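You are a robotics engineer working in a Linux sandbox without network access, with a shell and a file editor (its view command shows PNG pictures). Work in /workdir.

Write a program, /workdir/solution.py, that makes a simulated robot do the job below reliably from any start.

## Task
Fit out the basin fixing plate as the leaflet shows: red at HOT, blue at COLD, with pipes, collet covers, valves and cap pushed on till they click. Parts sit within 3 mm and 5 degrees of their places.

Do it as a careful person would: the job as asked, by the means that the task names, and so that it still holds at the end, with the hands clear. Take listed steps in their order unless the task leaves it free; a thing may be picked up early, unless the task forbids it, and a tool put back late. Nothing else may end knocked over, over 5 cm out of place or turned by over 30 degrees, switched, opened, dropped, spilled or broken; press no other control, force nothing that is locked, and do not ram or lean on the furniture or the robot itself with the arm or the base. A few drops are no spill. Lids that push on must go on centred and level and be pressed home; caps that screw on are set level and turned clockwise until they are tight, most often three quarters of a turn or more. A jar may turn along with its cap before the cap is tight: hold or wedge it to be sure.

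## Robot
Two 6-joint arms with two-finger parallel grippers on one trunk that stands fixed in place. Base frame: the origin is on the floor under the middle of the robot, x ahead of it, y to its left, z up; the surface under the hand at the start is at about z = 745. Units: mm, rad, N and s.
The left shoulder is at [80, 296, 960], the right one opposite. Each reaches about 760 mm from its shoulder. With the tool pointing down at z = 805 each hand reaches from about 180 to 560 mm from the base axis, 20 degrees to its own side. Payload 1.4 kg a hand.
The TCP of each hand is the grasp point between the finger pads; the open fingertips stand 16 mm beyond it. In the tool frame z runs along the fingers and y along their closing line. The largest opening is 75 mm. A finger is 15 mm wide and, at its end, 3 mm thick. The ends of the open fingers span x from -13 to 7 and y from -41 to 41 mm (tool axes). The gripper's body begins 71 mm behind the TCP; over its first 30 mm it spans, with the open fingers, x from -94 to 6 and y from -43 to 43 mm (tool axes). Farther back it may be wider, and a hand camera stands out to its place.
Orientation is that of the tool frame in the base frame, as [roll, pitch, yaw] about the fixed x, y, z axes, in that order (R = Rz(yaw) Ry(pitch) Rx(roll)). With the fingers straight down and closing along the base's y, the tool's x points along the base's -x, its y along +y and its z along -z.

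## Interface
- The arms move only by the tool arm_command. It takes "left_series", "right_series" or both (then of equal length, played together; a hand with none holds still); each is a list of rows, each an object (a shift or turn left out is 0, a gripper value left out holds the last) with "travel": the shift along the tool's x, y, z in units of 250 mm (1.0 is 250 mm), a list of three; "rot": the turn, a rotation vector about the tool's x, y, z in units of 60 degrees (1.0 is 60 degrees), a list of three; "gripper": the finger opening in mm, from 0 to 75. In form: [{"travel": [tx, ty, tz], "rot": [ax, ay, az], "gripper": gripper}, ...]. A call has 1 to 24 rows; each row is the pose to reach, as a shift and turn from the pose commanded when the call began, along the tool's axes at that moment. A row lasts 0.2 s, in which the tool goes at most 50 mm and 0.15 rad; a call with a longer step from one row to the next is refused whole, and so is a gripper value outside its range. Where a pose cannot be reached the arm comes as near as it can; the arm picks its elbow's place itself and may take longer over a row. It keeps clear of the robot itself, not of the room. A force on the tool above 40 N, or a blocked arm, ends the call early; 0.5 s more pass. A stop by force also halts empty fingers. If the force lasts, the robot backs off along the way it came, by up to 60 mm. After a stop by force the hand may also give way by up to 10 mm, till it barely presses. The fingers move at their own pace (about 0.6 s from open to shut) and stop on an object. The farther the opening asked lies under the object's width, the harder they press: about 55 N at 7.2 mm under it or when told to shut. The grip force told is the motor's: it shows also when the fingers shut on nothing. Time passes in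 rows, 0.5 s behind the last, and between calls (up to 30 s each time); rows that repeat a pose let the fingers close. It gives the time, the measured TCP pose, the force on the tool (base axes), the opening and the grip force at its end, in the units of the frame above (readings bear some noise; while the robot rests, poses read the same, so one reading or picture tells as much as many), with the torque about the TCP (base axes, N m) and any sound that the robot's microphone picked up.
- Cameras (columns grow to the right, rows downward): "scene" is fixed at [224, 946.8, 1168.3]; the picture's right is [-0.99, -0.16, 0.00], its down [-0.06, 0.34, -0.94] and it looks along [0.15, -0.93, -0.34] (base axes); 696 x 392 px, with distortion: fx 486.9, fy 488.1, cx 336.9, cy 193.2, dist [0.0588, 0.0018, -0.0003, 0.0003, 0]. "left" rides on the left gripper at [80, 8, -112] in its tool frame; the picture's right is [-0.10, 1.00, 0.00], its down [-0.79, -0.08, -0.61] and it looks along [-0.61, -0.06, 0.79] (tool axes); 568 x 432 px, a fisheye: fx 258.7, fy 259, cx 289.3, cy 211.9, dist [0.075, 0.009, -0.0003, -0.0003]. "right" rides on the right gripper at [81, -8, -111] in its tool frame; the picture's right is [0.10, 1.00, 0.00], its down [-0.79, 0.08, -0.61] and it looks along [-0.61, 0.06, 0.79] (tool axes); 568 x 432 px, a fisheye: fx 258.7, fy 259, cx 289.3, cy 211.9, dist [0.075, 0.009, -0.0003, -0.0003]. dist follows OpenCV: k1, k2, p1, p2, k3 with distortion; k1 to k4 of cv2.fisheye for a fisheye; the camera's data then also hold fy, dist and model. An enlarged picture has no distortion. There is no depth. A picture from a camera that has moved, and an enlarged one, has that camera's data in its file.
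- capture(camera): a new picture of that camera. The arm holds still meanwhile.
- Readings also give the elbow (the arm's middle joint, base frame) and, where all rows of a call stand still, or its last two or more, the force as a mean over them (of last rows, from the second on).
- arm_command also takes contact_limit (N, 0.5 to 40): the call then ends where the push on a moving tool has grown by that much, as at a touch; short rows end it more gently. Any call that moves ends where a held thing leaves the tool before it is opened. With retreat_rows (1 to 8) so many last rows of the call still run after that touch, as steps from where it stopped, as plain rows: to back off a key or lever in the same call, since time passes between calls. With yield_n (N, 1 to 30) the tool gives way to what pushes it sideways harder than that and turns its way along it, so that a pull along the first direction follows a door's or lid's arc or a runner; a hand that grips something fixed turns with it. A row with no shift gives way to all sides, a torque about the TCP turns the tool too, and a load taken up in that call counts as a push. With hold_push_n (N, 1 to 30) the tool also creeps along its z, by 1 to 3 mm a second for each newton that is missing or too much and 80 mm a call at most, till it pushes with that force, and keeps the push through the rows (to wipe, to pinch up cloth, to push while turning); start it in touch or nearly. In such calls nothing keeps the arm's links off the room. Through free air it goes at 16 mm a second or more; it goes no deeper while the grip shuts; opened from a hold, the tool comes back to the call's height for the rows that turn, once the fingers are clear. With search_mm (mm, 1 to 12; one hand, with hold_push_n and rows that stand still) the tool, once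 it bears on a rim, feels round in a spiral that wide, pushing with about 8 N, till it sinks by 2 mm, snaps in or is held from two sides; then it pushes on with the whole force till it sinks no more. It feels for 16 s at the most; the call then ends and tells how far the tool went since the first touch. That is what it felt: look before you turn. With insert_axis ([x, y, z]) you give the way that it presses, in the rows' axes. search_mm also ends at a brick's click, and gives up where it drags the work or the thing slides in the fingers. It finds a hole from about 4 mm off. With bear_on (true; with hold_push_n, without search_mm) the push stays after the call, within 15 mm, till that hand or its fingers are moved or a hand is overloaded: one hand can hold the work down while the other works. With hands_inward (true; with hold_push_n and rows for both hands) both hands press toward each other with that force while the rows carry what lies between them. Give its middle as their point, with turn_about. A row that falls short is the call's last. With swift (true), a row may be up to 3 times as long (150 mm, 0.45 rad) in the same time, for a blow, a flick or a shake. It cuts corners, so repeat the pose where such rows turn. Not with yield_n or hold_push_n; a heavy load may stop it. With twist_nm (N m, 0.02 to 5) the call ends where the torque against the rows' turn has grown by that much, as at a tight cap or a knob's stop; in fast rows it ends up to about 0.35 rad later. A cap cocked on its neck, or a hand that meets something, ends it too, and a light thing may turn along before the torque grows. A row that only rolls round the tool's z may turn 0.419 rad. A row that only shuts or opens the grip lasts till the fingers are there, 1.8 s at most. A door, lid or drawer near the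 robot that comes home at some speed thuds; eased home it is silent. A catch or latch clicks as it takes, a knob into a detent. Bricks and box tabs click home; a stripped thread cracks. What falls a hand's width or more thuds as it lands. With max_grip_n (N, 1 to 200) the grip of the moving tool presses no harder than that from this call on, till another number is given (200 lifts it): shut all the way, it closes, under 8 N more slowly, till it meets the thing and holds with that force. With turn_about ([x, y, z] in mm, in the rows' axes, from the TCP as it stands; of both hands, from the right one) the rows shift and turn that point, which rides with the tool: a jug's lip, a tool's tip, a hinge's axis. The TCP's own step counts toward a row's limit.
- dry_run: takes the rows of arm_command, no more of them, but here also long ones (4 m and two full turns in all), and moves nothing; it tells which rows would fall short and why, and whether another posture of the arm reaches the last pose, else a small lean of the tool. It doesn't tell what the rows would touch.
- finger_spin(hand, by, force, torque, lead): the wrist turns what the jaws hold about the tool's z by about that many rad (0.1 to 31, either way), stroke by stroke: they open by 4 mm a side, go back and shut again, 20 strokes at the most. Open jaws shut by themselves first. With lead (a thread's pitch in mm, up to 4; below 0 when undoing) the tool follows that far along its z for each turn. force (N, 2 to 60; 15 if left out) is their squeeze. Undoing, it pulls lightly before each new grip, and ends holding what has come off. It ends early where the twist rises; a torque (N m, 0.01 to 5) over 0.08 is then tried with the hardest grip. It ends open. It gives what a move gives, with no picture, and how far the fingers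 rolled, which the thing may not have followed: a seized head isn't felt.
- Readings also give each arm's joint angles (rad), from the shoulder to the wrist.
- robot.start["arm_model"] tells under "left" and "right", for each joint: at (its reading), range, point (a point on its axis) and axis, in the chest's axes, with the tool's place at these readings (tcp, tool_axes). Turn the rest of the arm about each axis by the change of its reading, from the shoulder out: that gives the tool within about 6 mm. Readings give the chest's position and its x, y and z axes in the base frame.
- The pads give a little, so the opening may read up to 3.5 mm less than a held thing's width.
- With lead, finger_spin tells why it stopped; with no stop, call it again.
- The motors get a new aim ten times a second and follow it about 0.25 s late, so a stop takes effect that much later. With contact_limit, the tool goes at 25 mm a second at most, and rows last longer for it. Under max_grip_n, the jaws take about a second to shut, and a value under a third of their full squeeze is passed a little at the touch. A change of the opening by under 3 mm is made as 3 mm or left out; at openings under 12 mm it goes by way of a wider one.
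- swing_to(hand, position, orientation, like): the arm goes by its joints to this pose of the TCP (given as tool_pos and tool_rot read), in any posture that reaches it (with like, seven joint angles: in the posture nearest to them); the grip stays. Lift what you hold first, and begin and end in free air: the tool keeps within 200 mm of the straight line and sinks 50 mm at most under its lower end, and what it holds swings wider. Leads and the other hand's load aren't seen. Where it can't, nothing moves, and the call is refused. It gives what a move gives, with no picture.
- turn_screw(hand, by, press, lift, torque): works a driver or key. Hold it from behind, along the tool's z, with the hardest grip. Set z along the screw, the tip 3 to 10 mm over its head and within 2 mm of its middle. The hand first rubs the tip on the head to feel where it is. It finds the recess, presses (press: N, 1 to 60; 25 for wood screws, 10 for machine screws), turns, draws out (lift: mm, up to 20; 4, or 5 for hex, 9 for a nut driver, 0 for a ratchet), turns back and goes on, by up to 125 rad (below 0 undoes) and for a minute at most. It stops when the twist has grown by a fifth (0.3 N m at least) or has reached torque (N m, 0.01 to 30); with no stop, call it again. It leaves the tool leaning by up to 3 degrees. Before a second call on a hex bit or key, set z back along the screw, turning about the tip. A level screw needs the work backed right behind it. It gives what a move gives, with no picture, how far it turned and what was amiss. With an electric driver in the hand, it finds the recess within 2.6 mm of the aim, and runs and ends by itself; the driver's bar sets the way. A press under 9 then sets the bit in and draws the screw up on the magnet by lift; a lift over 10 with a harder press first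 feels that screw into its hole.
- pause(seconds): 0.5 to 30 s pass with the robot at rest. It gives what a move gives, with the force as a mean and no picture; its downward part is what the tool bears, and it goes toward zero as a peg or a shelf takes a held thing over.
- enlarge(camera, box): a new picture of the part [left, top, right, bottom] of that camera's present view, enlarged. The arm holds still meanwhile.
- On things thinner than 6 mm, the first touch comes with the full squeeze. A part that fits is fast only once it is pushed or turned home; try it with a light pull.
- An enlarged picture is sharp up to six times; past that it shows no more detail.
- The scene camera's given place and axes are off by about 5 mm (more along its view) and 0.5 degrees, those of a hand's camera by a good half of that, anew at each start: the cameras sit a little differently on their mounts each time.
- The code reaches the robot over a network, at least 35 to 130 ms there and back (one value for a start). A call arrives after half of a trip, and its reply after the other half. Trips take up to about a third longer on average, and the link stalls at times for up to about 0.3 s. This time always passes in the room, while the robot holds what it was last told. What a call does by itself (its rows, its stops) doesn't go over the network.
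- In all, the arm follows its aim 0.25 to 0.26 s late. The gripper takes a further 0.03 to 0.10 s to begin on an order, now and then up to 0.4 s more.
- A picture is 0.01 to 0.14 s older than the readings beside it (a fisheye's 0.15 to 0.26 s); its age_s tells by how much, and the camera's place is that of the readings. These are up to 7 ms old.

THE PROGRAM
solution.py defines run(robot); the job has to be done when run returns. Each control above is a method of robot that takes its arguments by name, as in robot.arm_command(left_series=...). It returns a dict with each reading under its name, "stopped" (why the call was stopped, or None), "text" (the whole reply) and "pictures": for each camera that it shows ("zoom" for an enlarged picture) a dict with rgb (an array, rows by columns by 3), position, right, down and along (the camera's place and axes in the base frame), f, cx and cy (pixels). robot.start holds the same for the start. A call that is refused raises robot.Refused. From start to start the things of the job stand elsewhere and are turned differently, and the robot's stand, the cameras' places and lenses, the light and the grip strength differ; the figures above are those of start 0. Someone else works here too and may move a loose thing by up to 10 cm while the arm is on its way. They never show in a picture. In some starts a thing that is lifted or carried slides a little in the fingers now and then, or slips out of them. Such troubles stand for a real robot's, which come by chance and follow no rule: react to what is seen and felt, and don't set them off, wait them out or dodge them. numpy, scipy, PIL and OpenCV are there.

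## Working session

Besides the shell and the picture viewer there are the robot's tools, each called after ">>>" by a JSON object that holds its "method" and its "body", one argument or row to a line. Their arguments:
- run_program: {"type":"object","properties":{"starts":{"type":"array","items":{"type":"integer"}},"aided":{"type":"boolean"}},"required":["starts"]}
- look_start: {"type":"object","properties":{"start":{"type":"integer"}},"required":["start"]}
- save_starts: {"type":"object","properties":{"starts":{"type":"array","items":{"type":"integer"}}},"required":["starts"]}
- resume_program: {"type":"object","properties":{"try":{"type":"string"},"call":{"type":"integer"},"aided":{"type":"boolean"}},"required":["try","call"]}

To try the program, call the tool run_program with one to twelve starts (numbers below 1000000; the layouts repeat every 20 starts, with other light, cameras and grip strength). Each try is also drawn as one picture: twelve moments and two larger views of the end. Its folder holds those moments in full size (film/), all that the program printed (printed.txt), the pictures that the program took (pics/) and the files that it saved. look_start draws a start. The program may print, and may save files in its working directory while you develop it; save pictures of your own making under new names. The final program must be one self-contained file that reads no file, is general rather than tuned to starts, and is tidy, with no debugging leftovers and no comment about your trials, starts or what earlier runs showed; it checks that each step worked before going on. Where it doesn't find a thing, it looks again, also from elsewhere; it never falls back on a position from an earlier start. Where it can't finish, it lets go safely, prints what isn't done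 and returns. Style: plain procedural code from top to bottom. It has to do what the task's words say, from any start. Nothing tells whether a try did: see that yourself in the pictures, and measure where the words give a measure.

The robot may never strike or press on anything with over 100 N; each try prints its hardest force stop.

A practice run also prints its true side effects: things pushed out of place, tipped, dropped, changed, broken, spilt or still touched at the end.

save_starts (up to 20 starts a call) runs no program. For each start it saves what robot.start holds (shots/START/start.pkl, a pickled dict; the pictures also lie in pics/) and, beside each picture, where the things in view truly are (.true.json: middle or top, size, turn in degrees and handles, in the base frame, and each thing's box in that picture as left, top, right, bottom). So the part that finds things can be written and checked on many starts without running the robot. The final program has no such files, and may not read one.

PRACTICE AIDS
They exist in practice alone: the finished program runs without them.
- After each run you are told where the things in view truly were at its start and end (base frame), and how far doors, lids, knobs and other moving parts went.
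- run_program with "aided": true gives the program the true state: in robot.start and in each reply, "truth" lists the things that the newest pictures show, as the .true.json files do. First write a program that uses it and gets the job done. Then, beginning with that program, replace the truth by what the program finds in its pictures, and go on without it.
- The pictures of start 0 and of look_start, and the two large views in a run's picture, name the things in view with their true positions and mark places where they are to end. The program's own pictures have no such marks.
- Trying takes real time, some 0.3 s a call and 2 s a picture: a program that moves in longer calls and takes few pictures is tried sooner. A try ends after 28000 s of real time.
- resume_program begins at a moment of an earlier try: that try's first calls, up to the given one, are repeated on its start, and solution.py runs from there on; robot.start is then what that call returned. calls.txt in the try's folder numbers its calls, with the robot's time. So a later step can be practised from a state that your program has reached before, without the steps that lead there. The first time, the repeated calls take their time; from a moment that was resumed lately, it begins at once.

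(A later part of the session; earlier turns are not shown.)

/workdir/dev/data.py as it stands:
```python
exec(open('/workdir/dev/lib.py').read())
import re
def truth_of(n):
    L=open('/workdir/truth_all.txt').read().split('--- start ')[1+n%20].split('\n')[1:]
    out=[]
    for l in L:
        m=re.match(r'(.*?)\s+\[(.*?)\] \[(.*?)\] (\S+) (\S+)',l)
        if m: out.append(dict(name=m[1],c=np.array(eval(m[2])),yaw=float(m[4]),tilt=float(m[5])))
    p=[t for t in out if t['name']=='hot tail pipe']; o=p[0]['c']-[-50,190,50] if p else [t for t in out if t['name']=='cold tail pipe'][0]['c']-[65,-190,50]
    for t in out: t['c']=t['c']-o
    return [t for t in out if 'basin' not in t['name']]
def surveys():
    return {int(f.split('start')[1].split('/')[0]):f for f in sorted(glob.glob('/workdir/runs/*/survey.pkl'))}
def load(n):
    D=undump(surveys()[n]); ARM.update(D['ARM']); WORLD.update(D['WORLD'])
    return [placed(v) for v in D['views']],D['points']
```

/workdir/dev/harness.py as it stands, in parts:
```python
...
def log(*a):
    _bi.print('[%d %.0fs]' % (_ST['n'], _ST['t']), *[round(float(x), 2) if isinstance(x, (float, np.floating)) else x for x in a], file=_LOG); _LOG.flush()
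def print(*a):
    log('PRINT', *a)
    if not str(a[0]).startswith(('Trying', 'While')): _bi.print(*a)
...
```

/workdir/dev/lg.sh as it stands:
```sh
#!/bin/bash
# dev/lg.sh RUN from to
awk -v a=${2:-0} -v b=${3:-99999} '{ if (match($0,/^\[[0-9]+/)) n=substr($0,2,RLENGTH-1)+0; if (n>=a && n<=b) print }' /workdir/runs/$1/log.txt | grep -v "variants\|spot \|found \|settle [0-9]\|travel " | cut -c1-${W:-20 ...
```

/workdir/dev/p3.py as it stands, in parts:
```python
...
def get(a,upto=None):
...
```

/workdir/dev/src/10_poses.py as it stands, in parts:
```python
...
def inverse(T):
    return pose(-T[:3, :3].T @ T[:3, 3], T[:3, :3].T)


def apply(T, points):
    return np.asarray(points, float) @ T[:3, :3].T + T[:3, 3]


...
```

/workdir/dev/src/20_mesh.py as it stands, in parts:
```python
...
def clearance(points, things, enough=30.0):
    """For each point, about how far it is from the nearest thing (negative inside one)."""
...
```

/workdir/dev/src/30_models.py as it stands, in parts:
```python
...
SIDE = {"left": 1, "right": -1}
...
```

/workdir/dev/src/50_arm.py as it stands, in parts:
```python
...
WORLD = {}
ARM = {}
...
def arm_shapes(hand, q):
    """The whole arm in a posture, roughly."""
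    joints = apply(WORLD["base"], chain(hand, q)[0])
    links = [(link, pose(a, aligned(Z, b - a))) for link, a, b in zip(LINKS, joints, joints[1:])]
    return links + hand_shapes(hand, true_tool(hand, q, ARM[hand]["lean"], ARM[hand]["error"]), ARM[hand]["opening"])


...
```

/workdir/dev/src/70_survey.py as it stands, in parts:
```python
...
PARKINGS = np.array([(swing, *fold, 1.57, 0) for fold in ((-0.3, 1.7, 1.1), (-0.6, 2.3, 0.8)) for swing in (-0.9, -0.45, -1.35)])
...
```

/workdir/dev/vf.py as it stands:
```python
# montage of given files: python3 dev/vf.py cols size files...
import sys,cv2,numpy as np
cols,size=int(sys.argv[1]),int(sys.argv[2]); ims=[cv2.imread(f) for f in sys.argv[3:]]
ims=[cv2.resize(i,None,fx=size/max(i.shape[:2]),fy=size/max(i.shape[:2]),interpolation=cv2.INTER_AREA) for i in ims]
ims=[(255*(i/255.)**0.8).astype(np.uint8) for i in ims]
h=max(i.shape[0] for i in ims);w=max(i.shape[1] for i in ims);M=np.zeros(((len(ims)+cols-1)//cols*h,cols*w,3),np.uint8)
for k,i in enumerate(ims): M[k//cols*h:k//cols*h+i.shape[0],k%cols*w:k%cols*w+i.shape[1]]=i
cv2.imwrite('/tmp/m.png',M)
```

View /tmp/m.png

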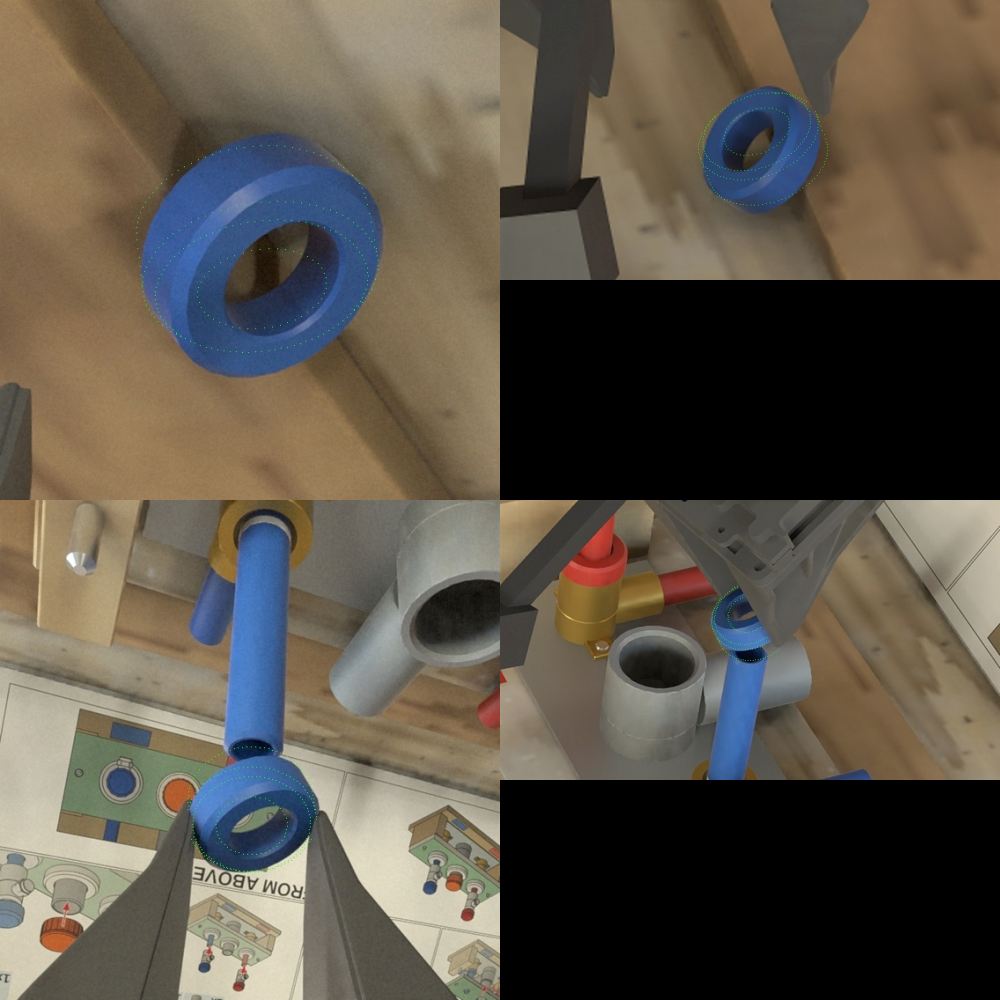

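```bash
cd /workdir && cat > dev/st1.py <<'EOF'
# confirm vs in-hand stats
import sys,glob,re,numpy as np
for d in sorted(sum([glob.glob('/workdir/runs/%s_start*'%r) for r in sys.argv[1:]],[])):
    c=None
    for l in open(d+'/log.txt'):
        m=re.match(r'\[(\d+) \d+s\] +confirm (.*?) ([\d.]+) ([\d.]+) \[(.*?)\] moved \[(.*?)\]',l)
        if m: c=(m[1],m[2],float(m[3]),float(m[4]),np.array(m[5].split(),float),np.array(m[6].split(),float))
        m=re.match(r'\[(\d+) \d+s\] +in hand \[(.*?)\] shift \[(.*?)\] turn \[(.*?)\]',l)
        if m and c:
            t=np.array(m[4].split(),float); s=np.array(m[3].split(),float); tilt=np.hypot(*c[4][3:])
            if abs(t[1])>3.5 or np.linalg.norm(s)>3.5 or 4<tilt<45 or c[2]<0.42: print(d[-7:],c[0],c[1][:12].ljust(12),c[2],c[3],'at',c[4][:3].round(),'tilt %.0f'%tilt,'mv',c[5],'| hand',m[2],s,t)
            c=None
EOF
python3 dev/st1.py 022 023
```

```text
start13 52 red pipe     0.67 0.74 at [-54. 191.   3.] tilt 5 mv [6.4 6. ] | hand 0.61, 0.61 [6.  0.9 0.2] [ 0.  -3.9 -0.1]
start13 147 red collet c 0.67 0.74 at [-168. -312.   -3.] tilt 28 mv [2.9 9.2] | hand 0.61, 0.61 [-0.9  0.2 -1. ] [-0.3 -1.6 -0.4]
start13 205 blue collet  0.65 0.4 at [-285.   20.  -11.] tilt 0 mv [ 4.  10.5] | hand 0.58, 0.59 [ 4.6  0.8 -0. ] [-0.1 -0.8  0. ]
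start13 294 patch        0.68 0.54 at [ 61. 291.  15.] tilt 1 mv [1.8 0.3] | hand 0.71, 0.71 [ 2.5 -0.1  5.8] [ 0.6 -0.5  0.6]
start13 369 cold rose    0.68 0.58 at [-164. -179.   -1.] tilt 24 mv [1.6 2.4] | hand 0.59, 0.59 [1.2 0.6 0.4] [ 0.1 -0.2  0.2]
start21 52 red pipe     0.69 0.79 at [-53. 192.   4.] tilt 2 mv [4.2 3. ] | hand 0.59, 0.59 [4.2 0.4 0. ] [-0.1 -2.1 -0.1]
start21 222 patch        0.67 0.51 at [ 60. 290.  17.] tilt 1 mv [0.9 0.5] | hand 0.42, 0.73 [2.4 0.1 8.3] [ 0.8 -0.4  0.4]
start21 420 blue valve   0.55 0.64 at [ -33. -378.   16.] tilt 57 mv [4.9 5.4] | hand 0.56, 0.56 [-1.  -0.1 -4.7] [-0.5  1.4  2.3]
start23 240 patch        0.68 0.61 at [ 61. 290.  16.] tilt 0 mv [1.7 0.1] | hand 0.36, 0.71 [-0.7  0.4 10.8] [ 0.   1.4 -0. ]
start23 425 blue valve   0.43 0.86 at [ -99. -361.    6.] tilt 55 mv [ 8.7 13.4] | hand 0.39, 0.61 [ 9.2 -0.4 -2.6] [ -0.4 -12.2  -8.2]
start24 245 patch        0.67 0.57 at [ 61. 290.  16.] tilt 0 mv [1.9 0.2] | hand 0.39, 0.33 [0.6 0.9 3.4] [-0.9  0.1  0.3]
start24 371 red valve    0.58 0.81 at [-136.  261.   22.] tilt 55 mv [0.8 7.4] | hand 0.55, 0.55 [-3.6 -0.  -1.4] [-0.6  3.1  3.6]
_start7 54 red pipe     0.74 0.79 at [-54. 193.   6.] tilt 1 mv [5.2 2.3] | hand 0.67, 0.67 [ 4.1  0.3 -1.7] [-0.3 -0.7 -0. ]
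start42 52 red pipe     0.7 0.78 at [-54. 192.   3.] tilt 3 mv [3.8 3.4] | hand 0.62, 0.61 [4.3 0.2 0.7] [-0.3 -2.6 -0.3]
start42 212 patch        0.69 0.59 at [ 60. 290.  17.] tilt 0 mv [1.  0.2] | hand 0.73, 0.73 [0.2 1.1 4.6] [-0.  -0.5 -0.4]
start42 329 red valve    0.55 0.76 at [-174.  252.    2.] tilt 57 mv [2.4 4.2] | hand 0.5, 0.5 [-4.2 -0.4 -3.7] [-0.   2.9  3.9]
start45 146 blue collet  0.41 0.84 at [-164.  156.   -6.] tilt 14 mv [ 4.1 10.2] | hand 0.28, 0.33 [-1.4 -0.8  2. ] [ -0.9 -26.9  -5. ]
start47 137 blue collet  0.71 0.83 at [-254.  137.  -12.] tilt 1 mv [1.7 1.6] | hand 0.59, 0.29 [2.8 0.4 2.2] [-0.1 -0.3 -0. ]
start47 228 patch        0.71 0.5 at [ 61. 291.  16.] tilt 1 mv [2.2 0.3] | hand 0.73, 0.73 [1.7 0.1 6.9] [ 0.1 -0.9  0.1]
start47 392 red valve    0.6 0.45 at [-247.   91.  -12.] tilt 0 mv [2.6 0.6] | hand 0.62, 0.62 [3.8 0.7 1. ] [-0.2 -4.3 -0.1]
start48 75 blue pipe    0.63 0.77 at [  64. -190.    1.] tilt 6 mv [3.1 6.5] | hand 0.58, 0.58 [-3.6  0.6  2.2] [ 0.   0.9 -0. ]
start48 224 patch        0.61 0.52 at [ 59. 290.  17.] tilt 1 mv [1.  0.4] | hand 0.36, 0.61 [-5.2  0.5  2.2] [  0.2 -12.5   0.5]
start49 238 patch        0.67 0.57 at [ 61. 291.  17.] tilt 0 mv [0.9 0.4] | hand 0.75, 0.75 [-3.   1.5  6.2] [-0.4 -0.7 -0.2]
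start49 379 red valve    0.59 0.76 at [-211.  335.   -1.] tilt 57 mv [0.5 4.7] | hand 0.52, 0.52 [-3.2  1.6  0.2] [ 0.4  1.6 -4.7]
start49 433 blue valve   0.51 0.78 at [ -37. -283.   12.] tilt 57 mv [ 0.6 10.4] | hand 0.38, 0.38 [ 1.9 -1.8 -2.7] [-1.7 -2.2  2.1]
start50 52 red pipe     0.7 0.78 at [-52. 192.   3.] tilt 2 mv [4.  2.9] | hand 0.59, 0.59 [ 3.7  0.3 -0.3] [-0.1 -2.1 -0.2]
start50 274 patch        0.69 0.61 at [ 61. 290.  16.] tilt 1 mv [2.  0.4] | hand 0.72, 0.72 [-1.8 -0.   6. ] [ 0.3 -0.3  0.1]
start50 418 red valve    0.48 0.61 at [-54. 388.  10.] tilt 57 mv [ 5.1 14.9] | hand 0.5, 0.5 [ 0.7  0.3 -4.8] [ 0.1 -2.7  1.5]
start51 116 red collet c 0.72 0.74 at [-167. -224.   -6.] tilt 32 mv [1.6 3.4] | hand 0.55, 0.55 [0.2 0.5 2.1] [ 0.4  0.6 -0.2]
start51 271 patch        0.71 0.57 at [ 60. 289.  18.] tilt 0 mv [1.5 0.2] | hand 0.73, 0.73 [-0.8  0.3  7.2] [ 0.1 -0.1  0.5]
start51 382 red valve    0.4 0.84 at [-262.  274.    3.] tilt 57 mv [5.2 1.4] | hand 0.59, 0.59 [ 1.6 -0.1 -0.3] [-0.6 -0.1  2.4]
start52 54 red pipe     0.72 0.79 at [-53. 192.   4.] tilt 1 mv [3.5 2.6] | hand 0.69, 0.69 [ 3.8  0.1 -0.8] [-0.3 -1.5 -0.7]
start52 137 red collet c 0.71 0.71 at [-164. -312.   -2.] tilt 38 mv [1.5 4.9] | hand 0.61, 0.61 [ 0.9  0.6 -2. ] [ 0.1 -2.9  0.3]
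start52 278 patch        0.7 0.6 at [ 60. 291.  18.] tilt 0 mv [0.9 0.3] | hand 0.38, 0.71 [ 1.5  0.6 15.1] [0.9 4.2 0.2]
start52 478 blue valve   0.45 0.67 at [ -43. -448.   10.] tilt 57 mv [4.5 5. ] | hand 0.39, 0.39 [ 1.1 -0.4 -4.4] [-0.1 -1.  -0.7]
start53 140 red collet c 0.73 0.9 at [-167. -313.   -3.] tilt 32 mv [0.7 1.2] | hand 0.63, 0.63 [ 1.1  1.3 -0.6] [0.2 0.6 0.2]
start53 194 waste pipe   0.59 0.85 at [  51. -265.    2.] tilt 2 mv [1.8 2.7] | hand 0.59, 0.59 [-3.7  0.9  2.3] [0.1 1.2 0.1]
start53 250 patch        0.7 0.52 at [ 60. 291.  16.] tilt 1 mv [0.6 0.6] | hand 0.74, 0.74 [4.  0.4 8.4] [0.3 0.3 1.1]
start53 326 cold rose    0.7 0.65 at [-163. -180.   -0.] tilt 24 mv [1.6 2.3] | hand 0.66, 0.66 [1.1 1.  0.4] [-0.  -0.5 -0.1]
start54 96 blue pipe    0.65 0.76 at [  66. -189.    1.] tilt 4 mv [2.2 4.3] | hand 0.68, 0.68 [-5.3 -0.1  4.4] [-0.1 -0.2 -0.2]
start54 249 patch        0.71 0.54 at [ 61. 290.  16.] tilt 0 mv [1.1 0.3] | hand 0.22, 0.41 [1.3 0.1 6.2] [1.4 2.2 0.2]
start55 91 blue pipe    0.7 0.8 at [  66. -190.    1.] tilt 2 mv [2.8 2.8] | hand 0.68, 0.68 [-2.2  0.6  3.3] [0.  0.1 0.2]
start55 191 waste pipe   0.59 0.85 at [  49. -264.    2.] tilt 2 mv [2.6 4.9] | hand 0.64, 0.64 [-0.9 -0.7  4.4] [-0.9  0.1  1.4]
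start55 232 patch        0.7 0.51 at [ 61. 290.  16.] tilt 1 mv [0.9 0.4] | hand 0.73, 0.73 [3.2 0.5 2.4] [0.1 0.9 0.2]
start55 316 cold rose    0.59 0.76 at [-182.  -62.   -8.] tilt 17 mv [3.2 5.2] | hand 0.59, 0.59 [0.5 0.5 2. ] [-0.4  1.2  0.3]
```

```bash
cd /workdir && W=175 dev/lg.sh 023_start48 221 381 | grep -v "anchor\|eased\|press [36]" | head -90; ls runs/023_start48/v02[2-9]* | head -40
```

```text
[221 588s]   home? waste pipe 0.6 [-1.2  0.6 -0.2  1.2 -0.6] twist 74.8
[221 588s] ==== waste pipe True
[221 588s] handover plan 2.22 left [-39.   0.   6.] [0.9 0.3 0. ] [39. 30.  6.] [-1.   0.2  0. ] [ -27.3 -117.2  259.1   -1.3   -0. ] -89.16
[224 609s]   confirm patch 0.61 0.52 [ 59.4 290.   17.2  -0.5  -0.3] moved [1.  0.4]
[228 617s]   at grasp [-1.  -0.2 -0.3] 0.83 [-1.8 -1.5  1.6]
[230 622s]    gripped [ 60.3 289.8  33.   23.6  -0. ] F [ 2.6  1.9 -5.3] lag [  4.6 -23.    3.5  -0.1 -13.7  -3.2] w 12.2
[231 625s]    lifted [ 61.1 290.2  84.7  23.2  -0.1] F [ 3.9  1.8 -5.7] lag [  2.1 -42.6   0.1 -30.  -10.7   2.7] w 12.2
[233 631s]   in hand [0.36, 0.61] shift [-5.2  0.5  2.2] turn [  0.2 -12.5   0.5]
[238 649s]   second grip 12.6 [-0.1 -2.6  0.1] [-3.  -1.9  1.9]
[242 656s]    handed [ -21.4 -117.3  256.6   -1.2   -0.6] F [-1.1 -0.7 -1.1] lag [  2.5   0.5  -8.1 -34.4   8.    6.5] w 12.6
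[250 680s]   in hand [0.4, 0.42] shift [ 5.9  1.3 -1.5] turn [-0.5  7.2 -1.2]
[250 680s]   seat 0.5 [-2.1  0.4 -0.3 -0.  -0.1] moved [-0.2  0.1  0.1]
[253 685s]   settled [ 0.6  0.1 -1.8] 0.33
[254 688s]   stroke 0 [ 0.6  0.  -1.4]
[254 688s]    stroke [ -1.5   0.3 121.3  -0.2   0.6] F [-3.8 -5.9  4. ] lag [ -1.6  19.7  -6.8 -25.2  -5.    8.5] w 12.6
[257 693s]    press 9 [ -1.5   0.8 117.9   0.3   1.2] F [ 0.6 -0.4  7.7] lag [ -0.6  62.9  32.9 113.8  -3.5   9.4] w 12.6
[262 700s]   in hand [0.41, 0.42] shift [ 1.  -0.7 -3.1] turn [ 2.1 16.2 -1.9]
[262 700s]   seat 0.47 [-0.6  0.3  0.8 -0.  -0.1] moved [-0.3  0.   0.4]
[265 706s]   settled [0.3 0.6 0.9] 0.18
[266 708s]   stroke 1 [0.3 0.6 1. ]
[266 708s]    stroke [ -0.3   0.6 124.8  -0.3   0.6] F [-4.4 -4.2  3.3] lag [ -1.8  22.8 -17.  -28.8  -4.5   8.4] w 12.6
[269 714s]    press 9 [ -1.    1.  118.3   0.4   2.7] F [-0.4  0.3  8.3] lag [ -2.8  63.5  36.6 156.6  -7.9  27.6] w 12.6
[273 720s]   in hand [0.41, 0.38] shift [-0.6 -1.8 -1.4] turn [ 2.2  2.4 -0.2]
[273 720s]   seat 0.49 [-1.4 -0.4  0.2  0.  -0. ] moved [-0.2 -0.   0.2]
[275 724s]   settled [-0.2  0.1  1.3] 0.43
[276 726s]   stroke 2 [0.2 0.5 2.8]
[276 726s]    stroke [ -1.1   0.  126.   -1.1   0.8] F [-4.6 -5.5  4. ] lag [ -2.1  25.5 -20.1 -19.3  10.   14. ] w 12.6
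[279 732s]    press 9 [ -1.4   0.2 120.4  -0.4   2.4] F [0.8 1.6 8.7] lag [ -1.   66.   37.3 170.4  -7.9  25.2] w 12.6
[285 740s]   in hand [0.42, 0.42] shift [-0.  -0.1 -0.7] turn [ 0.2 -0.1  0. ]
[285 740s]   seat 0.49 [-0.4 -0.6  0.7  0.  -0.1] moved [-0.1 -0.1  0.3]
[288 746s]   settled [ 0.4 -0.5 -0.3] 0.15
[289 748s]   stroke 3 [ 1.9 -0.   3.8]
[289 748s]    stroke [  1.5  -0.7 127.4  -0.8  -0.5] F [-2.5 -3.6  3.7] lag [ -2.3  24.5 -12.  -19.5  -2.5  18.6] w 12.6
[292 754s]    press 9 [  1.2  -0.9 120.2  -0.1   2. ] F [0.7 1.8 8.1] lag [ -1.5  63.6  38.9 167.3  -9.2  38.3] w 12.6
[298 763s]   in hand [0.35, 0.37] shift [-1.3 -0.5 -0.6] turn [ 0.5 -0.4  0.1]
[298 763s]   seat 0.49 [-0.8  0.3  0.9  0.  -0.1] moved [-0.2 -0.   0.4]
[301 768s]   settled [-0.4 -0.   0.6] 0.12
[302 771s]   stroke 4 [-1.4  0.4  3.5]
[302 771s]    stroke [ -2.2   0.5 127.4  -0.4  -0.2] F [-2.8 -4.6  5.3] lag [ -2.4  27.2 -11.8 -12.   -0.9  18.3] w 12.6
[305 776s]    press 9 [ -3.5   1.2 120.9   0.2   2. ] F [-0.1 -1.2 10. ] lag [ -3.6  64.5  37.  167.1 -11.7  34.2] w 12.6
[310 784s]   in hand [0.38, 0.4] shift [-0.1  0.4 -0.3] turn [-0.4 -0.3 -0. ]
[310 784s]   seat 0.49 [-1.4 -0.5 -0.   0.  -0.1] moved [-0.2 -0.   0.1]
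[317 795s]   settled [ 0.  -0.8  1.3] 0.66
[318 798s]   stroke 5 [0.4 1.  5.4]
[318 798s]    stroke [ -1.    0.3 128.3  -1.2  -1.3] F [-3.6 -4.2  5.6] lag [  2.8  27.9 -11.1 -12.8  -9.6  15. ] w 12.6
[321 803s]    press 9 [ -2.2   0.9 120.6  -0.5   1.6] F [0.4 0.5 7.9] lag [  1.4  66.4  35.4 160.4 -12.9  45. ] w 12.6
[327 812s]   in hand [0.43, 0.37] shift [-0.9  0.7 -0.3] turn [-1.2 -0.9  0.3]
[327 812s]   seat 0.5 [-0.8 -0.1  0.2  0.  -0.1] moved [-0.1 -0.   0.1]
[331 819s]   settled [0.2 0.1 0.6] 0.06
[332 821s]   stroke 6 [ 0.2 -0.3  2.3]
[332 821s]    stroke [ -0.7  -0.6 125.5  -0.4   0.4] F [-2.  -4.1  4.3] lag [  2.   28.5 -11.3 -18.8   9.5  13.2] w 12.6
[335 827s]    press 9 [ -1.6   0.2 119.8   0.2   2.1] F [1.  1.4 8.8] lag [  2.1  65.8  36.1 165.4  -6.1  29. ] w 12.6
[341 836s]   in hand [0.44, 0.42] shift [-1.5  0.5  0.1] turn [-0.7 -1.1  0.5]
[341 836s]   seat 0.49 [-0.5 -0.8  0.4  0.  -0.1] moved [-0.1 -0.1  0.2]
[346 844s]   settled [-0.6  0.3 -0.5] 0.13
[347 846s]   stroke 7 [0.5 0.8 2.1]
[347 846s]    stroke [  0.1  -0.2 125.5  -0.3  -0.3] F [-2.6 -3.5  3.7] lag [  1.   25.  -16.7 -19.6   3.3  12.1] w 12.6
[350 852s]    press 9 [ -0.3   0.  119.1   0.5   1.8] F [0.1 0.4 8.2] lag [  0.1  64.5  36.2 159.6 -10.1  30.4] w 12.6
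[352 856s] PRINT Trying again: the patch does not go on.
[352 856s] PRINT While clearing the right hand: a place is out of reach.
[353 857s] PRINT While clearing the right hand: a place is out of reach.
[354 858s] PRINT While clearing the right hand: a place is out of reach.
[377 920s]    >> arm_command {} ['heard: crash, thud']
[377 920s] PRINT Trying again: the patch broke.
[379 924s]    >> arm_command {} ['right hand out of reach, approached as far as the arm can: row 3 (row 3: joint 4 at its end (1 is at the shoulder); short by 9.0 mm and 0.017
[380 925s]    regained right [ 0.6  0.6  5.1 -4.4  0.5  4.2]
[381 931s] ==== patch False
[381 931s] PRINT gave up at patch
[381 931s] real 1801 s, waiting 1245 s
runs/023_start48/v0221_home_left.jpg
runs/023_start48/v0224_confirm_left.jpg
runs/023_start48/v0233_inhand_left.jpg
runs/023_start48/v0250_hover_right.jpg
runs/023_start48/v0250_inhand_right.jpg
runs/023_start48/v0262_hover_right.jpg
runs/023_start48/v0262_inhand_right.jpg
runs/023_start48/v0273_hover_right.jpg
runs/023_start48/v0273_inhand_right.jpg
runs/023_start48/v0285_hover_right.jpg
runs/023_start48/v0285_inhand_right.jpg
runs/023_start48/v0298_hover_right.jpg
runs/023_start48/v0298_inhand_right.jpg
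```

```bash
cd /workdir && grep " scene \[" runs/02[23]_start*/log.txt | cut -c6-160; python3 dev/vf.py 3 480 runs/023_start48/v00[45]*_scene.jpg runs/023_start48/v0224* runs/023_start48/v0233* runs/023_start48/v0250_inhand* runs/023_start48/v0262_inhand* runs/023_start48/v0298_inhand*
```

```text
022_start13/log.txt:[49 99s] scene [0.59, 0.6, 0.6, 0.6] [ 10.9 -12.9   6.9] [ -1.8 -10.   -4.4]
022_start14/log.txt:[50 107s] scene [0.62, 0.62, 0.61, 0.62] [20.4  8.2  3.8] [ -4.7 -10.1  -4.6]
022_start21/log.txt:[49 99s] scene [0.37, 0.59, 0.59, 0.6] [-14.4   2.6 -15.9] [ 3.  -8.7 10.5]
022_start23/log.txt:[49 105s] scene [0.6, 0.59, 0.49, 0.59] [ -4.   15.9 -13.8] [ -0.3  -2.1 -21.2]
022_start24/log.txt:[50 109s] scene [0.6, 0.6, 0.6, 0.6] [ -5.3 -10.3   8.3] [ 0.4 -1.2  6.6]
022_start7/log.txt:[50 105s] scene [0.6, 0.6, 0.6, 0.6] [-10.    4.9  -0.1] [ 0.4 -5.9 17.1]
023_start42/log.txt:[49 102s] scene [0.58, 0.59, 0.56, 0.59] [  0.2   1.4 -15.3] [-1.5 -4.6 13.2]
023_start45/log.txt:[49 106s] scene [0.45, 0.61, 0.58, 0.62] [18.   6.9 -7.7] [  0.9  -3.5 -30.7]
023_start46/log.txt:[49 101s] scene [0.63, 0.63, 0.63, 0.63] [-9.4  2.  -3.8] [ 4.4 -9.   4.8]
023_start47/log.txt:[49 103s] scene [0.6, 0.46, 0.49, 0.61] [-0.  -3.8 10.4] [-4.7 -6.8 18.7]
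023_start48/log.txt:[49 106s] scene [0.16, 0.19, 0.22, 0.23] [-26.  -20.7  -0.8] [-1.8 -2.3  0.9]
023_start49/log.txt:[50 107s] scene [0.63, 0.63, 0.63, 0.63] [ -6.    2.1 -11.2] [  1.1 -11.1  11.1]
023_start50/log.txt:[49 102s] scene [0.6, 0.6, 0.6, 0.6] [  5.3 -23.7  -5.1] [-6.9 -4.7  0.7]
023_start51/log.txt:[50 105s] scene [0.61, 0.61, 0.61, 0.61] [-1.  -1.  10.5] [-0.6 -2.   5.6]
023_start52/log.txt:[50 106s] scene [0.58, 0.59, 0.58, 0.58] [  8.6 -22.4  -3.7] [ -5.   -9.2 -12.3]
023_start53/log.txt:[49 100s] scene [0.6, 0.6, 0.6, 0.6] [-1.9 -9.5 -6.7] [ 0.8 -8.  -1.1]
023_start54/log.txt:[50 104s] scene [0.6, 0.6, 0.6, 0.6] [ -3.6 -11.3   2.4] [-3.5 -5.6 -1.1]
023_start55/log.txt:[50 103s] scene [0.62, 0.62, 0.62, 0.62] [-3.5  1.4 -4. ] [ 0.7 -3.7  1.9]
```

View /tmp/m.png

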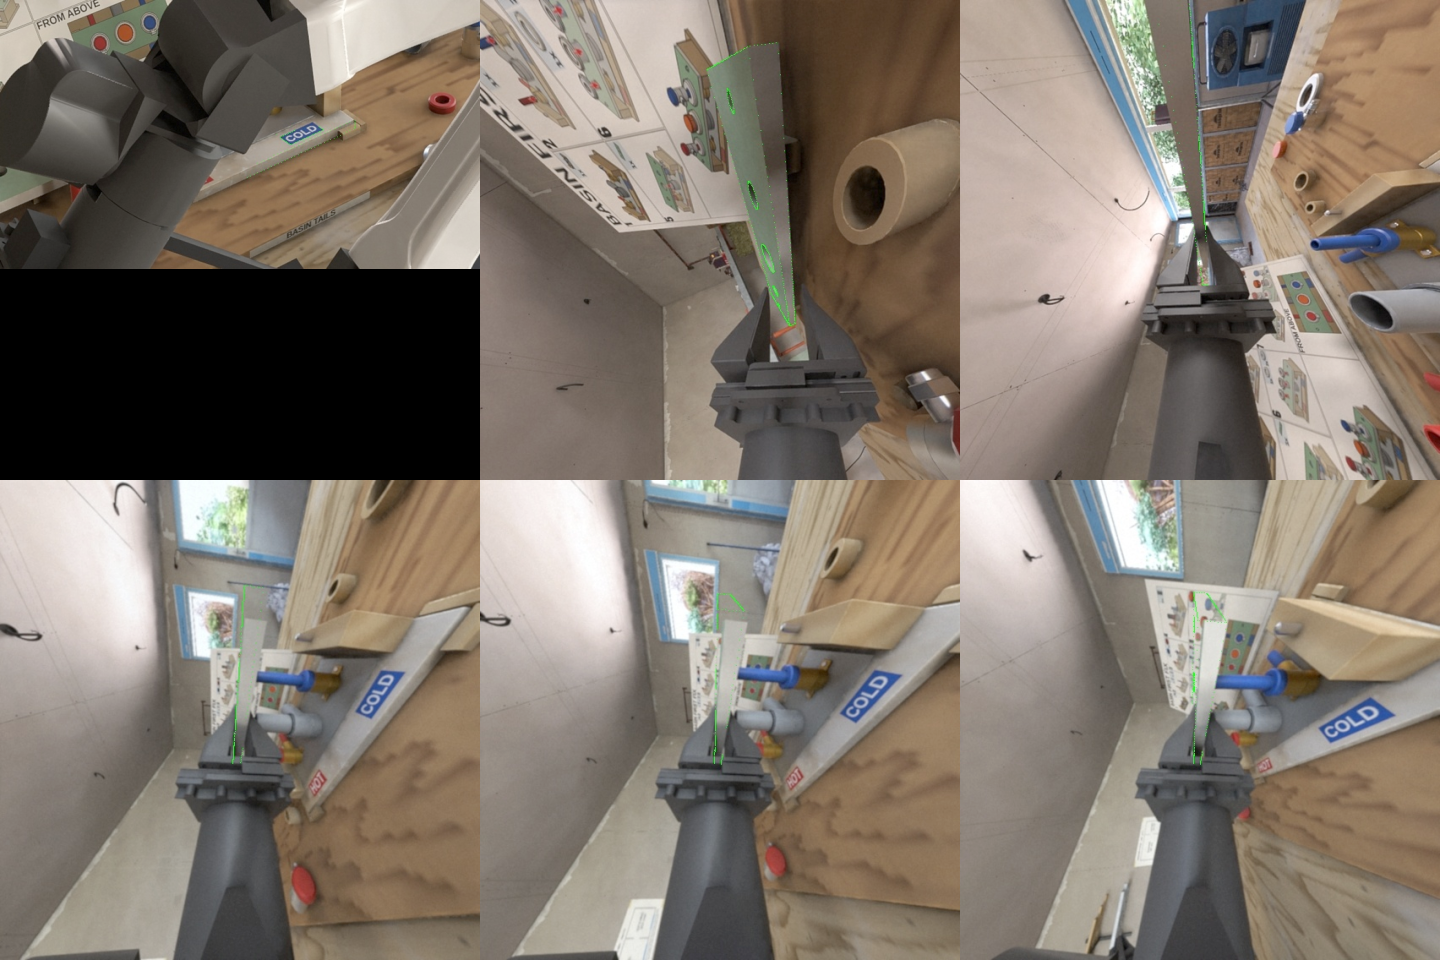

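```bash
cd /workdir && cat > /tmp/pk.py <<'EOF'
import sys; sys.argv=sys.argv[:1]
exec(open('/workdir/dev/p3.py').read())
import glob
log=lambda *a:_bi.print(*a)
work = np.array([(x, y, z) for x in (480, 640) for y in (-160, 40, 240) for z in (760, 900)], float)
for d in sorted(glob.glob('/workdir/runs/02[23]_start*')):
    f=sorted(glob.glob(d+'/state_red_pipe*'))[0]; get(f[9:])
    T=inverse(WORLD['base'])@WORLD['scene']['T']; lines = apply(WORLD['base'],np.linspace(work, T[:3, 3], 50).reshape(-1, 3))
    log(d[-7:],T[:3,3].round(),*[(h[0],int(np.argmin(abs(PARKINGS-ARM[h]['parked']).sum(1))),[int(clearance(lines, arm_shapes(h, q), 40).min()) for q in PARKINGS]) for h in SIDE])
EOF
python3 /tmp/pk.py; cp runs/023_start48/pics/000_scene.png /tmp/a.png 2>/dev/null; ls runs/023_start48/film | head -3
```

```text
start13 [ 264.  378. 1838.] ('l', 0, [40, 40, 40, 40, 40, 40]) ('r', 0, [40, 40, 40, 40, 40, 40])
start14 [-188. -924. 2196.] ('l', 0, [40, 40, 40, 40, 40, 40]) ('r', 2, [15, -15, 40, 40, -1, 40])
start21 [ 157.  268. 1821.] ('l', 0, [40, 40, 40, 40, 40, 40]) ('r', 0, [40, 40, 40, 40, 40, 40])
start23 [ -152. -1409.  1747.] ('l', 0, [40, 40, 40, 40, 40, 40]) ('r', 5, [-24, -4, 6, -20, -14, 29])
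start24 [ 147. -944. 1725.] ('l', 0, [40, 40, 40, 40, 40, 40]) ('r', 2, [24, -21, 40, 40, 32, 40])
_start7 [-239.  734. 2329.] ('l', 2, [8, -20, 40, 40, -4, 40]) ('r', 0, [40, 40, 40, 40, 40, 40])
start42 [ 220.  126. 1813.] ('l', 0, [40, 40, 40, 40, 40, 40]) ('r', 0, [40, 40, 40, 40, 40, 40])
start45 [ 218. -729. 1573.] ('l', 0, [40, 40, 40, 40, 40, 40]) ('r', 2, [17, -20, 40, 40, 29, 40])
start46 [ 388.  782. 1450.] ('l', 0, [40, 40, 40, 40, 40, 40]) ('r', 0, [40, 40, 40, 40, 40, 40])
start47 [ 146. -899. 1853.] ('l', 0, [40, 40, 40, 40, 40, 40]) ('r', 0, [40, -8, 40, 40, 40, 40])
start48 [-455.  774. 1600.] ('l', 5, [-35, -29, -34, -30, -30, -31]) ('r', 0, [40, 40, 40, 40, 40, 40])
start49 [ 243.  726. 1474.] ('l', 2, [19, -13, 40, 40, 30, 40]) ('r', 0, [40, 40, 40, 40, 40, 40])
start50 [ 260.  211. 1820.] ('l', 0, [40, 40, 40, 40, 40, 40]) ('r', 0, [40, 40, 40, 40, 40, 40])
start51 [ -395. -1001.  2129.] ('l', 0, [40, 40, 40, 40, 40, 40]) ('r', 5, [-13, -22, 5, 11, -18, 40])
start52 [-271.  810. 2291.] ('l', 2, [4, -10, 40, 40, -10, 40]) ('r', 0, [40, 40, 40, 40, 40, 40])
start53 [ 364. -688. 1543.] ('l', 0, [40, 40, 40, 40, 40, 40]) ('r', 0, [40, 28, 40, 40, 40, 40])
start54 [   8.  692. 1524.] ('l', 5, [-26, -22, -5, -4, -14, 40]) ('r', 0, [40, 40, 40, 40, 40, 40])
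start55 [ 153. -526. 1703.] ('l', 0, [40, 40, 40, 40, 40, 40]) ('r', 0, [40, 8, 40, 40, 40, 40])
00_0s.png
01_28s.png
02_66s.png
```

```bash
cd /workdir && W=200 dev/lg.sh 023_start46 174 252 | grep -v "anchor\|eased\|press [36]"; echo; W=200 dev/lg.sh 023_start51 432 490 | grep -v "anchor\|eased\|press [36]"
```

```text
[174 397s]   home? blue collet cover 0.65 [-0.  -0.1  0.2 -0.2  0.1] twist -14.99
[174 397s] ==== blue collet cover True
[174 397s] plan waste pipe 14.75 [('right', 128, ([-313, 9, 4], 90)), ('left', 45, 'seat')] spots 392
[177 425s]   confirm waste pipe 0.69 0.94 [  32.5 -211.3   16.1   49.7  -28.5] moved [2.1 1.4]
[187 463s] plan waste pipe 16.65 [('right', 128, ([-313, 9, 4], 90)), ('left', 45, 'seat')] spots 392
[190 490s]   confirm waste pipe 0.7 0.95 [  32.4 -210.8   15.9   49.7  -28.5] moved [0.5 1.1]
[200 529s] plan waste pipe 16.69 [('right', 128, ([-313, 9, 4], 90)), ('left', 45, 'seat')] spots 392
[203 554s]   confirm waste pipe 0.69 0.94 [  31.9 -209.6   16.5   49.7  -28.4] moved [2.2 2.3]
[208 564s]   at grasp [-0.6  1.4  0.5] 0.51 [-3.2  0.1  0.9]
[209 565s]    gripped [  32.5 -209.3   16.7   50.   -28. ] F [-12.1  -3.   -0.1] lag [ -4.8   8.2  -3.3  -5.1  -9.6 -11.4] w 30.7
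[210 568s]    lifted [  26.6 -210.6   44.2   50.1  -27.8] F [-0.3  0.1 -3.5] lag [ -3.9 -13.4 -72.3  42.   -6.5  -4.8] w 30.7
[214 576s]   in hand [0.65, 0.65] shift [ 1.3 -0.2  1.9] turn [-0.7 -0.4  0.4]
[217 583s]    set down [-314.1    7.9    4.    28.5   49.7] F [ 0.2 -1.8  2.5] lag [  0.2  22.8   8.1 -17.9  -5.7   0.9] w 30.7
[219 587s] plan waste pipe 9.34 [('left', 60, ([-231, -234, -12], 0)), ('left', 38, 'seat')] spots 392
[224 630s]   confirm waste pipe 0.29 0.91 [-321.8   10.8    2.9   31.7   47.7] moved [8.2 4.3]
[231 646s] plan waste pipe 9.37 [('left', 52, ([-211, -174, -12], 0)), ('right', 38, 'seat')] spots 392
[235 684s]   confirm waste pipe 0.67 0.95 [-323.5   11.9    2.3   29.2   49.3] moved [0.9 0.3]
[237 689s]   at grasp [-0.8  0.1 -0.7] 0.15 [0.1 1.3 1.9]
[238 690s]    gripped [-323.6   11.6    2.5   29.    49.4] F [-0.8  1.8  2.7] lag [  6.1  18.    3.6  -6.7 -14.    6.7] w 30.1
[239 693s]    lifted [-323.7   11.3   44.4   29.    49.4] F [ 0.3  0.6 -3.6] lag [  1.9 -23.2 -11.1  12.2 -12.3   5.4] w 30.1
[243 701s]   in hand [0.55, 0.55] shift [-3.   0.   0.6] turn [-0.4  0.1 -0.5]
[248 711s]    set down [-211.4 -174.7  -11.5    0.    -0.1] F [-0.7  2.   3.3] lag [  1.   22.4  -2.5 -12.4   1.9   2.8] w 30.1
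[250 715s] ==== waste pipe False
[250 715s] PRINT gave up at waste pipe
[252 724s] real 1345 s, waiting 687 s

[432 982s]   home? red valve 0.65 [-0.5 -0.2  0.9 -0.3 -0. ] twist -0.16
[432 982s] ==== red valve True
[432 982s] plan blue valve 8.55 [('right', 68, ([-50, -403, 0], 0)), ('right', 23, 'seat')] spots 677
[438 999s]   confirm blue valve 0.35 0.23 [ -80.9 -430.8   18.2   50.1   27.4] moved [10.4 25.2]
[445 1014s] plan blue valve 9.57 [('right', 68, ([-50, -403, 0], 0)), ('right', 23, 'seat')] spots 677
[448 1025s]   confirm blue valve 0.61 0.87 [ -74.5 -427.     9.4   50.    27.6] moved [4.  7.5]
[448 1025s] plan blue valve 10.01 [('right', 68, ([-50, -403, 0], 0)), ('right', 23, 'seat')] spots 677
[451 1030s]   confirm blue valve 0.47 0.83 [ -67.5 -423.5   -1.3   49.6   27.9] moved [13.2  3.8]
[460 1057s] plan blue valve 10.24 [('right', 68, ([-50, -403, 0], 0)), ('right', 23, 'seat')] spots 677
[463 1069s]   confirm blue valve 0.57 0.86 [ -73.7 -426.7    8.3   50.    27.6] moved [5.4 5.9]
[463 1069s] plan blue valve 10.89 [('right', 90, ([-236, -374, 1], 85)), ('right', 45, 'seat')] spots 677
[466 1077s]   confirm blue valve 0.59 0.88 [ -76.1 -427.8   11.2   50.1   27.3] moved [3.9 4.9]
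[470 1085s]   at grasp [0.6 0.2 0.3] 0.15 [ 4.5 -1.1 -2.8]
[471 1087s]    gripped [ -76.2 -427.6   11.2   50.1   27.2] F [ 3.4 -1.   1.4] lag [  3.6 -30.9  -0.1  -5.7   9.6   4.4] w 32.1
[472 1090s]    lifted [ -76.9 -428.1   51.9   50.2   27.2] F [ 0.2 -0.6 -4.5] lag [  0.6 -39.2 -17.9  11.6   4.6   0.6] w 32.1
[476 1096s]   in hand [0.52, 0.52] shift [-1.2  0.1 -0.3] turn [-0.3  0.5  0.7]
[481 1107s]    set down [-235.6 -373.3    1.6    0.   -57.1] F [0.4 0.6 7.2] lag [  4.3  22.2  13.1 -23.9 -11.3   5.8] w 32.1
[483 1111s] plan blue valve 5.49 [('right', 45, 'seat')] spots 677
[486 1117s]   confirm blue valve 0.56 0.88 [-231.6 -372.4   -0.2    2.3  -57. ] moved [ 4.2 16.7]
[486 1117s] ==== blue valve False
[486 1117s] PRINT gave up at blue valve
[488 1125s] real 1860 s, waiting 1210 s
```

```bash
cd /workdir && W=200 dev/lg.sh 023_start54 360 425 | grep -v "anchor\|eased\|press [36]"; grep "spot collar" runs/023_start54/log.txt | cut -c1-220; ls runs/023_start54/*collar*; ls runs/023_start54/v03[6-9]*
```

```text
[362 836s]   home? cold rose 0.68 [-0.1  0.4  0.5 -0.   0.1] twist 30.19
[362 836s] ==== cold rose True
[372 863s] plan collar 4.54 [('right', 45, 'seat')] spots 37
[375 869s]   confirm collar 0.22 0.07 [  82.  -592.    -7.9    0.    30.5] moved [ 34.4 179.8]
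[391 910s] plan collar 14.8 [('right', -30, ([-30, -275, 0], 0)), ('right', 45, 'seat')] spots 37
[395 924s]   confirm collar 0.07 0.36 [  79.5 -606.7   16.8   55.6   12.7] moved [ 10.7 177.6]
[423 1004s] ==== collar False
[423 1004s] PRINT gave up at collar
[423 1004s] real 1647 s, waiting 1027 s
[49 104s] spot collar [(0.48, 0.85, [128, -315, 3], 22), (0.47, 0.85, [130, -315, 2], 20), (0.46, 1.0, [126, -315, 2], 8), (0.44, 0.85, [126, -314, 5], 23), (0.38, 1.0, [-235, -145, -10], 1)] [0.6, 0.6]
[372 863s] spot collar [(0.43, 0.85, [60, -569, 6], 21), (0.43, 0.85, [27, -575, 4], 21), (0.38, 1.0, [126, -315, 3], 13), (0.37, 1.0, [127, -315, 0], 8), (0.32, 0.85, [12, -601, 17], 90)] [0.55, 0.53]
[382 884s] spot collar [(0.44, 0.85, [127, -317, 5], 21), (0.42, 0.85, [117, -147, 19], 30), (0.37, 0.99, [133, -310, -6], 9), (0.34, 1.0, [123, -319, 4], 11), (0.3, 0.85, [132, -259, 19], 20)] [0.54, 0.54]
[391 910s] spot collar [(0.45, 0.84, [84, -602, 17], 90), (0.45, 0.85, [126, -314, 5], 18), (0.28, 0.85, [128, -318, 7], 31), (0.28, 0.81, [-102, 31, 8], 20), (0.23, 0.99, [136, -337, -6], 11)] [0.6, 0.55]
[402 940s] spot collar [(0.4, 0.85, [121, -150, 19], 34), (0.35, 0.85, [120, -328, 6], 27), (0.34, 0.94, [118, -331, 5], 10), (0.31, 0.89, [134, -307, -9], 4), (0.29, 0.85, [135, -260, 18], 18)] [0.54, 0.43]
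[411 966s] spot collar [(0.48, 0.85, [126, -313, 4], 20), (0.47, 0.84, [88, -601, 16], 90), (0.31, 0.85, [116, -316, 11], 25), (0.31, 0.85, [101, -306, 19], 19), (0.29, 0.83, [-104, 34, 8], 19)] [0.61, 0.59]
[421 995s] spot collar [(0.33, 1.0, [127, -314, 3], 11), (0.32, 0.85, [10, -598, 18], 90), (0.32, 1.0, [128, -314, -1], 6), (0.27, 0.85, [131, -314, 4], 29), (0.27, 0.84, [-36, -154, 18], 22)] [0.53, 0.41]
runs/023_start54/state_collar_362.pkl
runs/023_start54/state_collar_364.pkl
runs/023_start54/state_collar_375.pkl
runs/023_start54/state_collar_383.pkl
runs/023_start54/state_collar_395.pkl
runs/023_start54/state_collar_403.pkl
runs/023_start54/state_collar_413.pkl
runs/023_start54/v0362_home_left.jpg
runs/023_start54/v0362_home_scene.jpg
runs/023_start54/v0375_confirm_right.jpg
runs/023_start54/v0375_confirm_scene.jpg
runs/023_start54/v0395_confirm_right.jpg
runs/023_start54/v0395_confirm_scene.jpg
```

```bash
cd /workdir && python3 dev/vf.py 4 380 runs/023_start51/v0438_c* runs/023_start51/v0448_c* runs/023_start51/v0451_c* runs/023_start51/v0466_c* runs/023_start51/v0486_c* runs/023_start46/v0224_c*; python3 dev/p3.py runs/023_start54/state_collar_362.pkl collar | head -12; python3 dev/p3.py runs/023_start46/state_waste_pipe_174.pkl "waste pipe" | head -12
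```

```text
[[   0.9    0.     0.3  127. ]
 [  -0.     1.     0.  -314.6]
 [  -0.3   -0.     0.9   -2.4]] robot frame [ 659.9 -238.3  752.8]
start [0 0]
seat [63 13]
   left ('at', 'patch') 4 [(22, -0.1), (30, -0.2)]
   left ('at', 'blue pipe') 9 [(30, -0.2), (38, -0.4), (45, -0.8), (0, -1.0), (45, -4.1), (7, -5.4), (15, -6.6), (22, -6.9), (30, -7.8)]
   left ('back30', 'ease') 6 [(45,), (38,), (23,), (15,), (0,)]
   left ('ok',) 31 [(45,), (38,), (30,), (23,), (15,)]
   left ('up66', 'ease') 3 [(30,), (23,), (7,)]
   left ('up44', 'ease') 6 [(23,), (15,)]
   left ('up22', 'ease') 1 [(15,)]
[[   0.     0.5    0.9   33.8]
 [  -0.     0.9   -0.5 -210.8]
 [  -1.     0.     0.    14.5]] robot frame [ 647.  -217.4  762.4]
start [  0 135]
   right ('at', 'board') 133 [(128, -0.6), (112, -3.8), (120, -4.0), (112, -4.6), (105, -4.8), (120, -4.9), (128, -5.0), (112, -5.1), (128, -5.1), (105, -5.2)]
   right ('at+3', 'board') 1 [(120, -2.4)]
   right ('ok',) 1 [(128,)]
seat [243 203]
   left ('at', 'plate') 53 [(68, -0.3), (68, -0.6), (83, -0.9), (68, -1.3), (68, -1.4), (45, -2.2), (52, -2.4), (38, -2.6), (52, -2.6), (30, -3.0)]
   left ('up57', 'ease') 3 [(60,), (52,), (45,)]
   left ('up38', 'ease') 6 [(52,), (38,), (30,)]
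   left ('up19', 'ease') 3 [(38,), (30,)]
```

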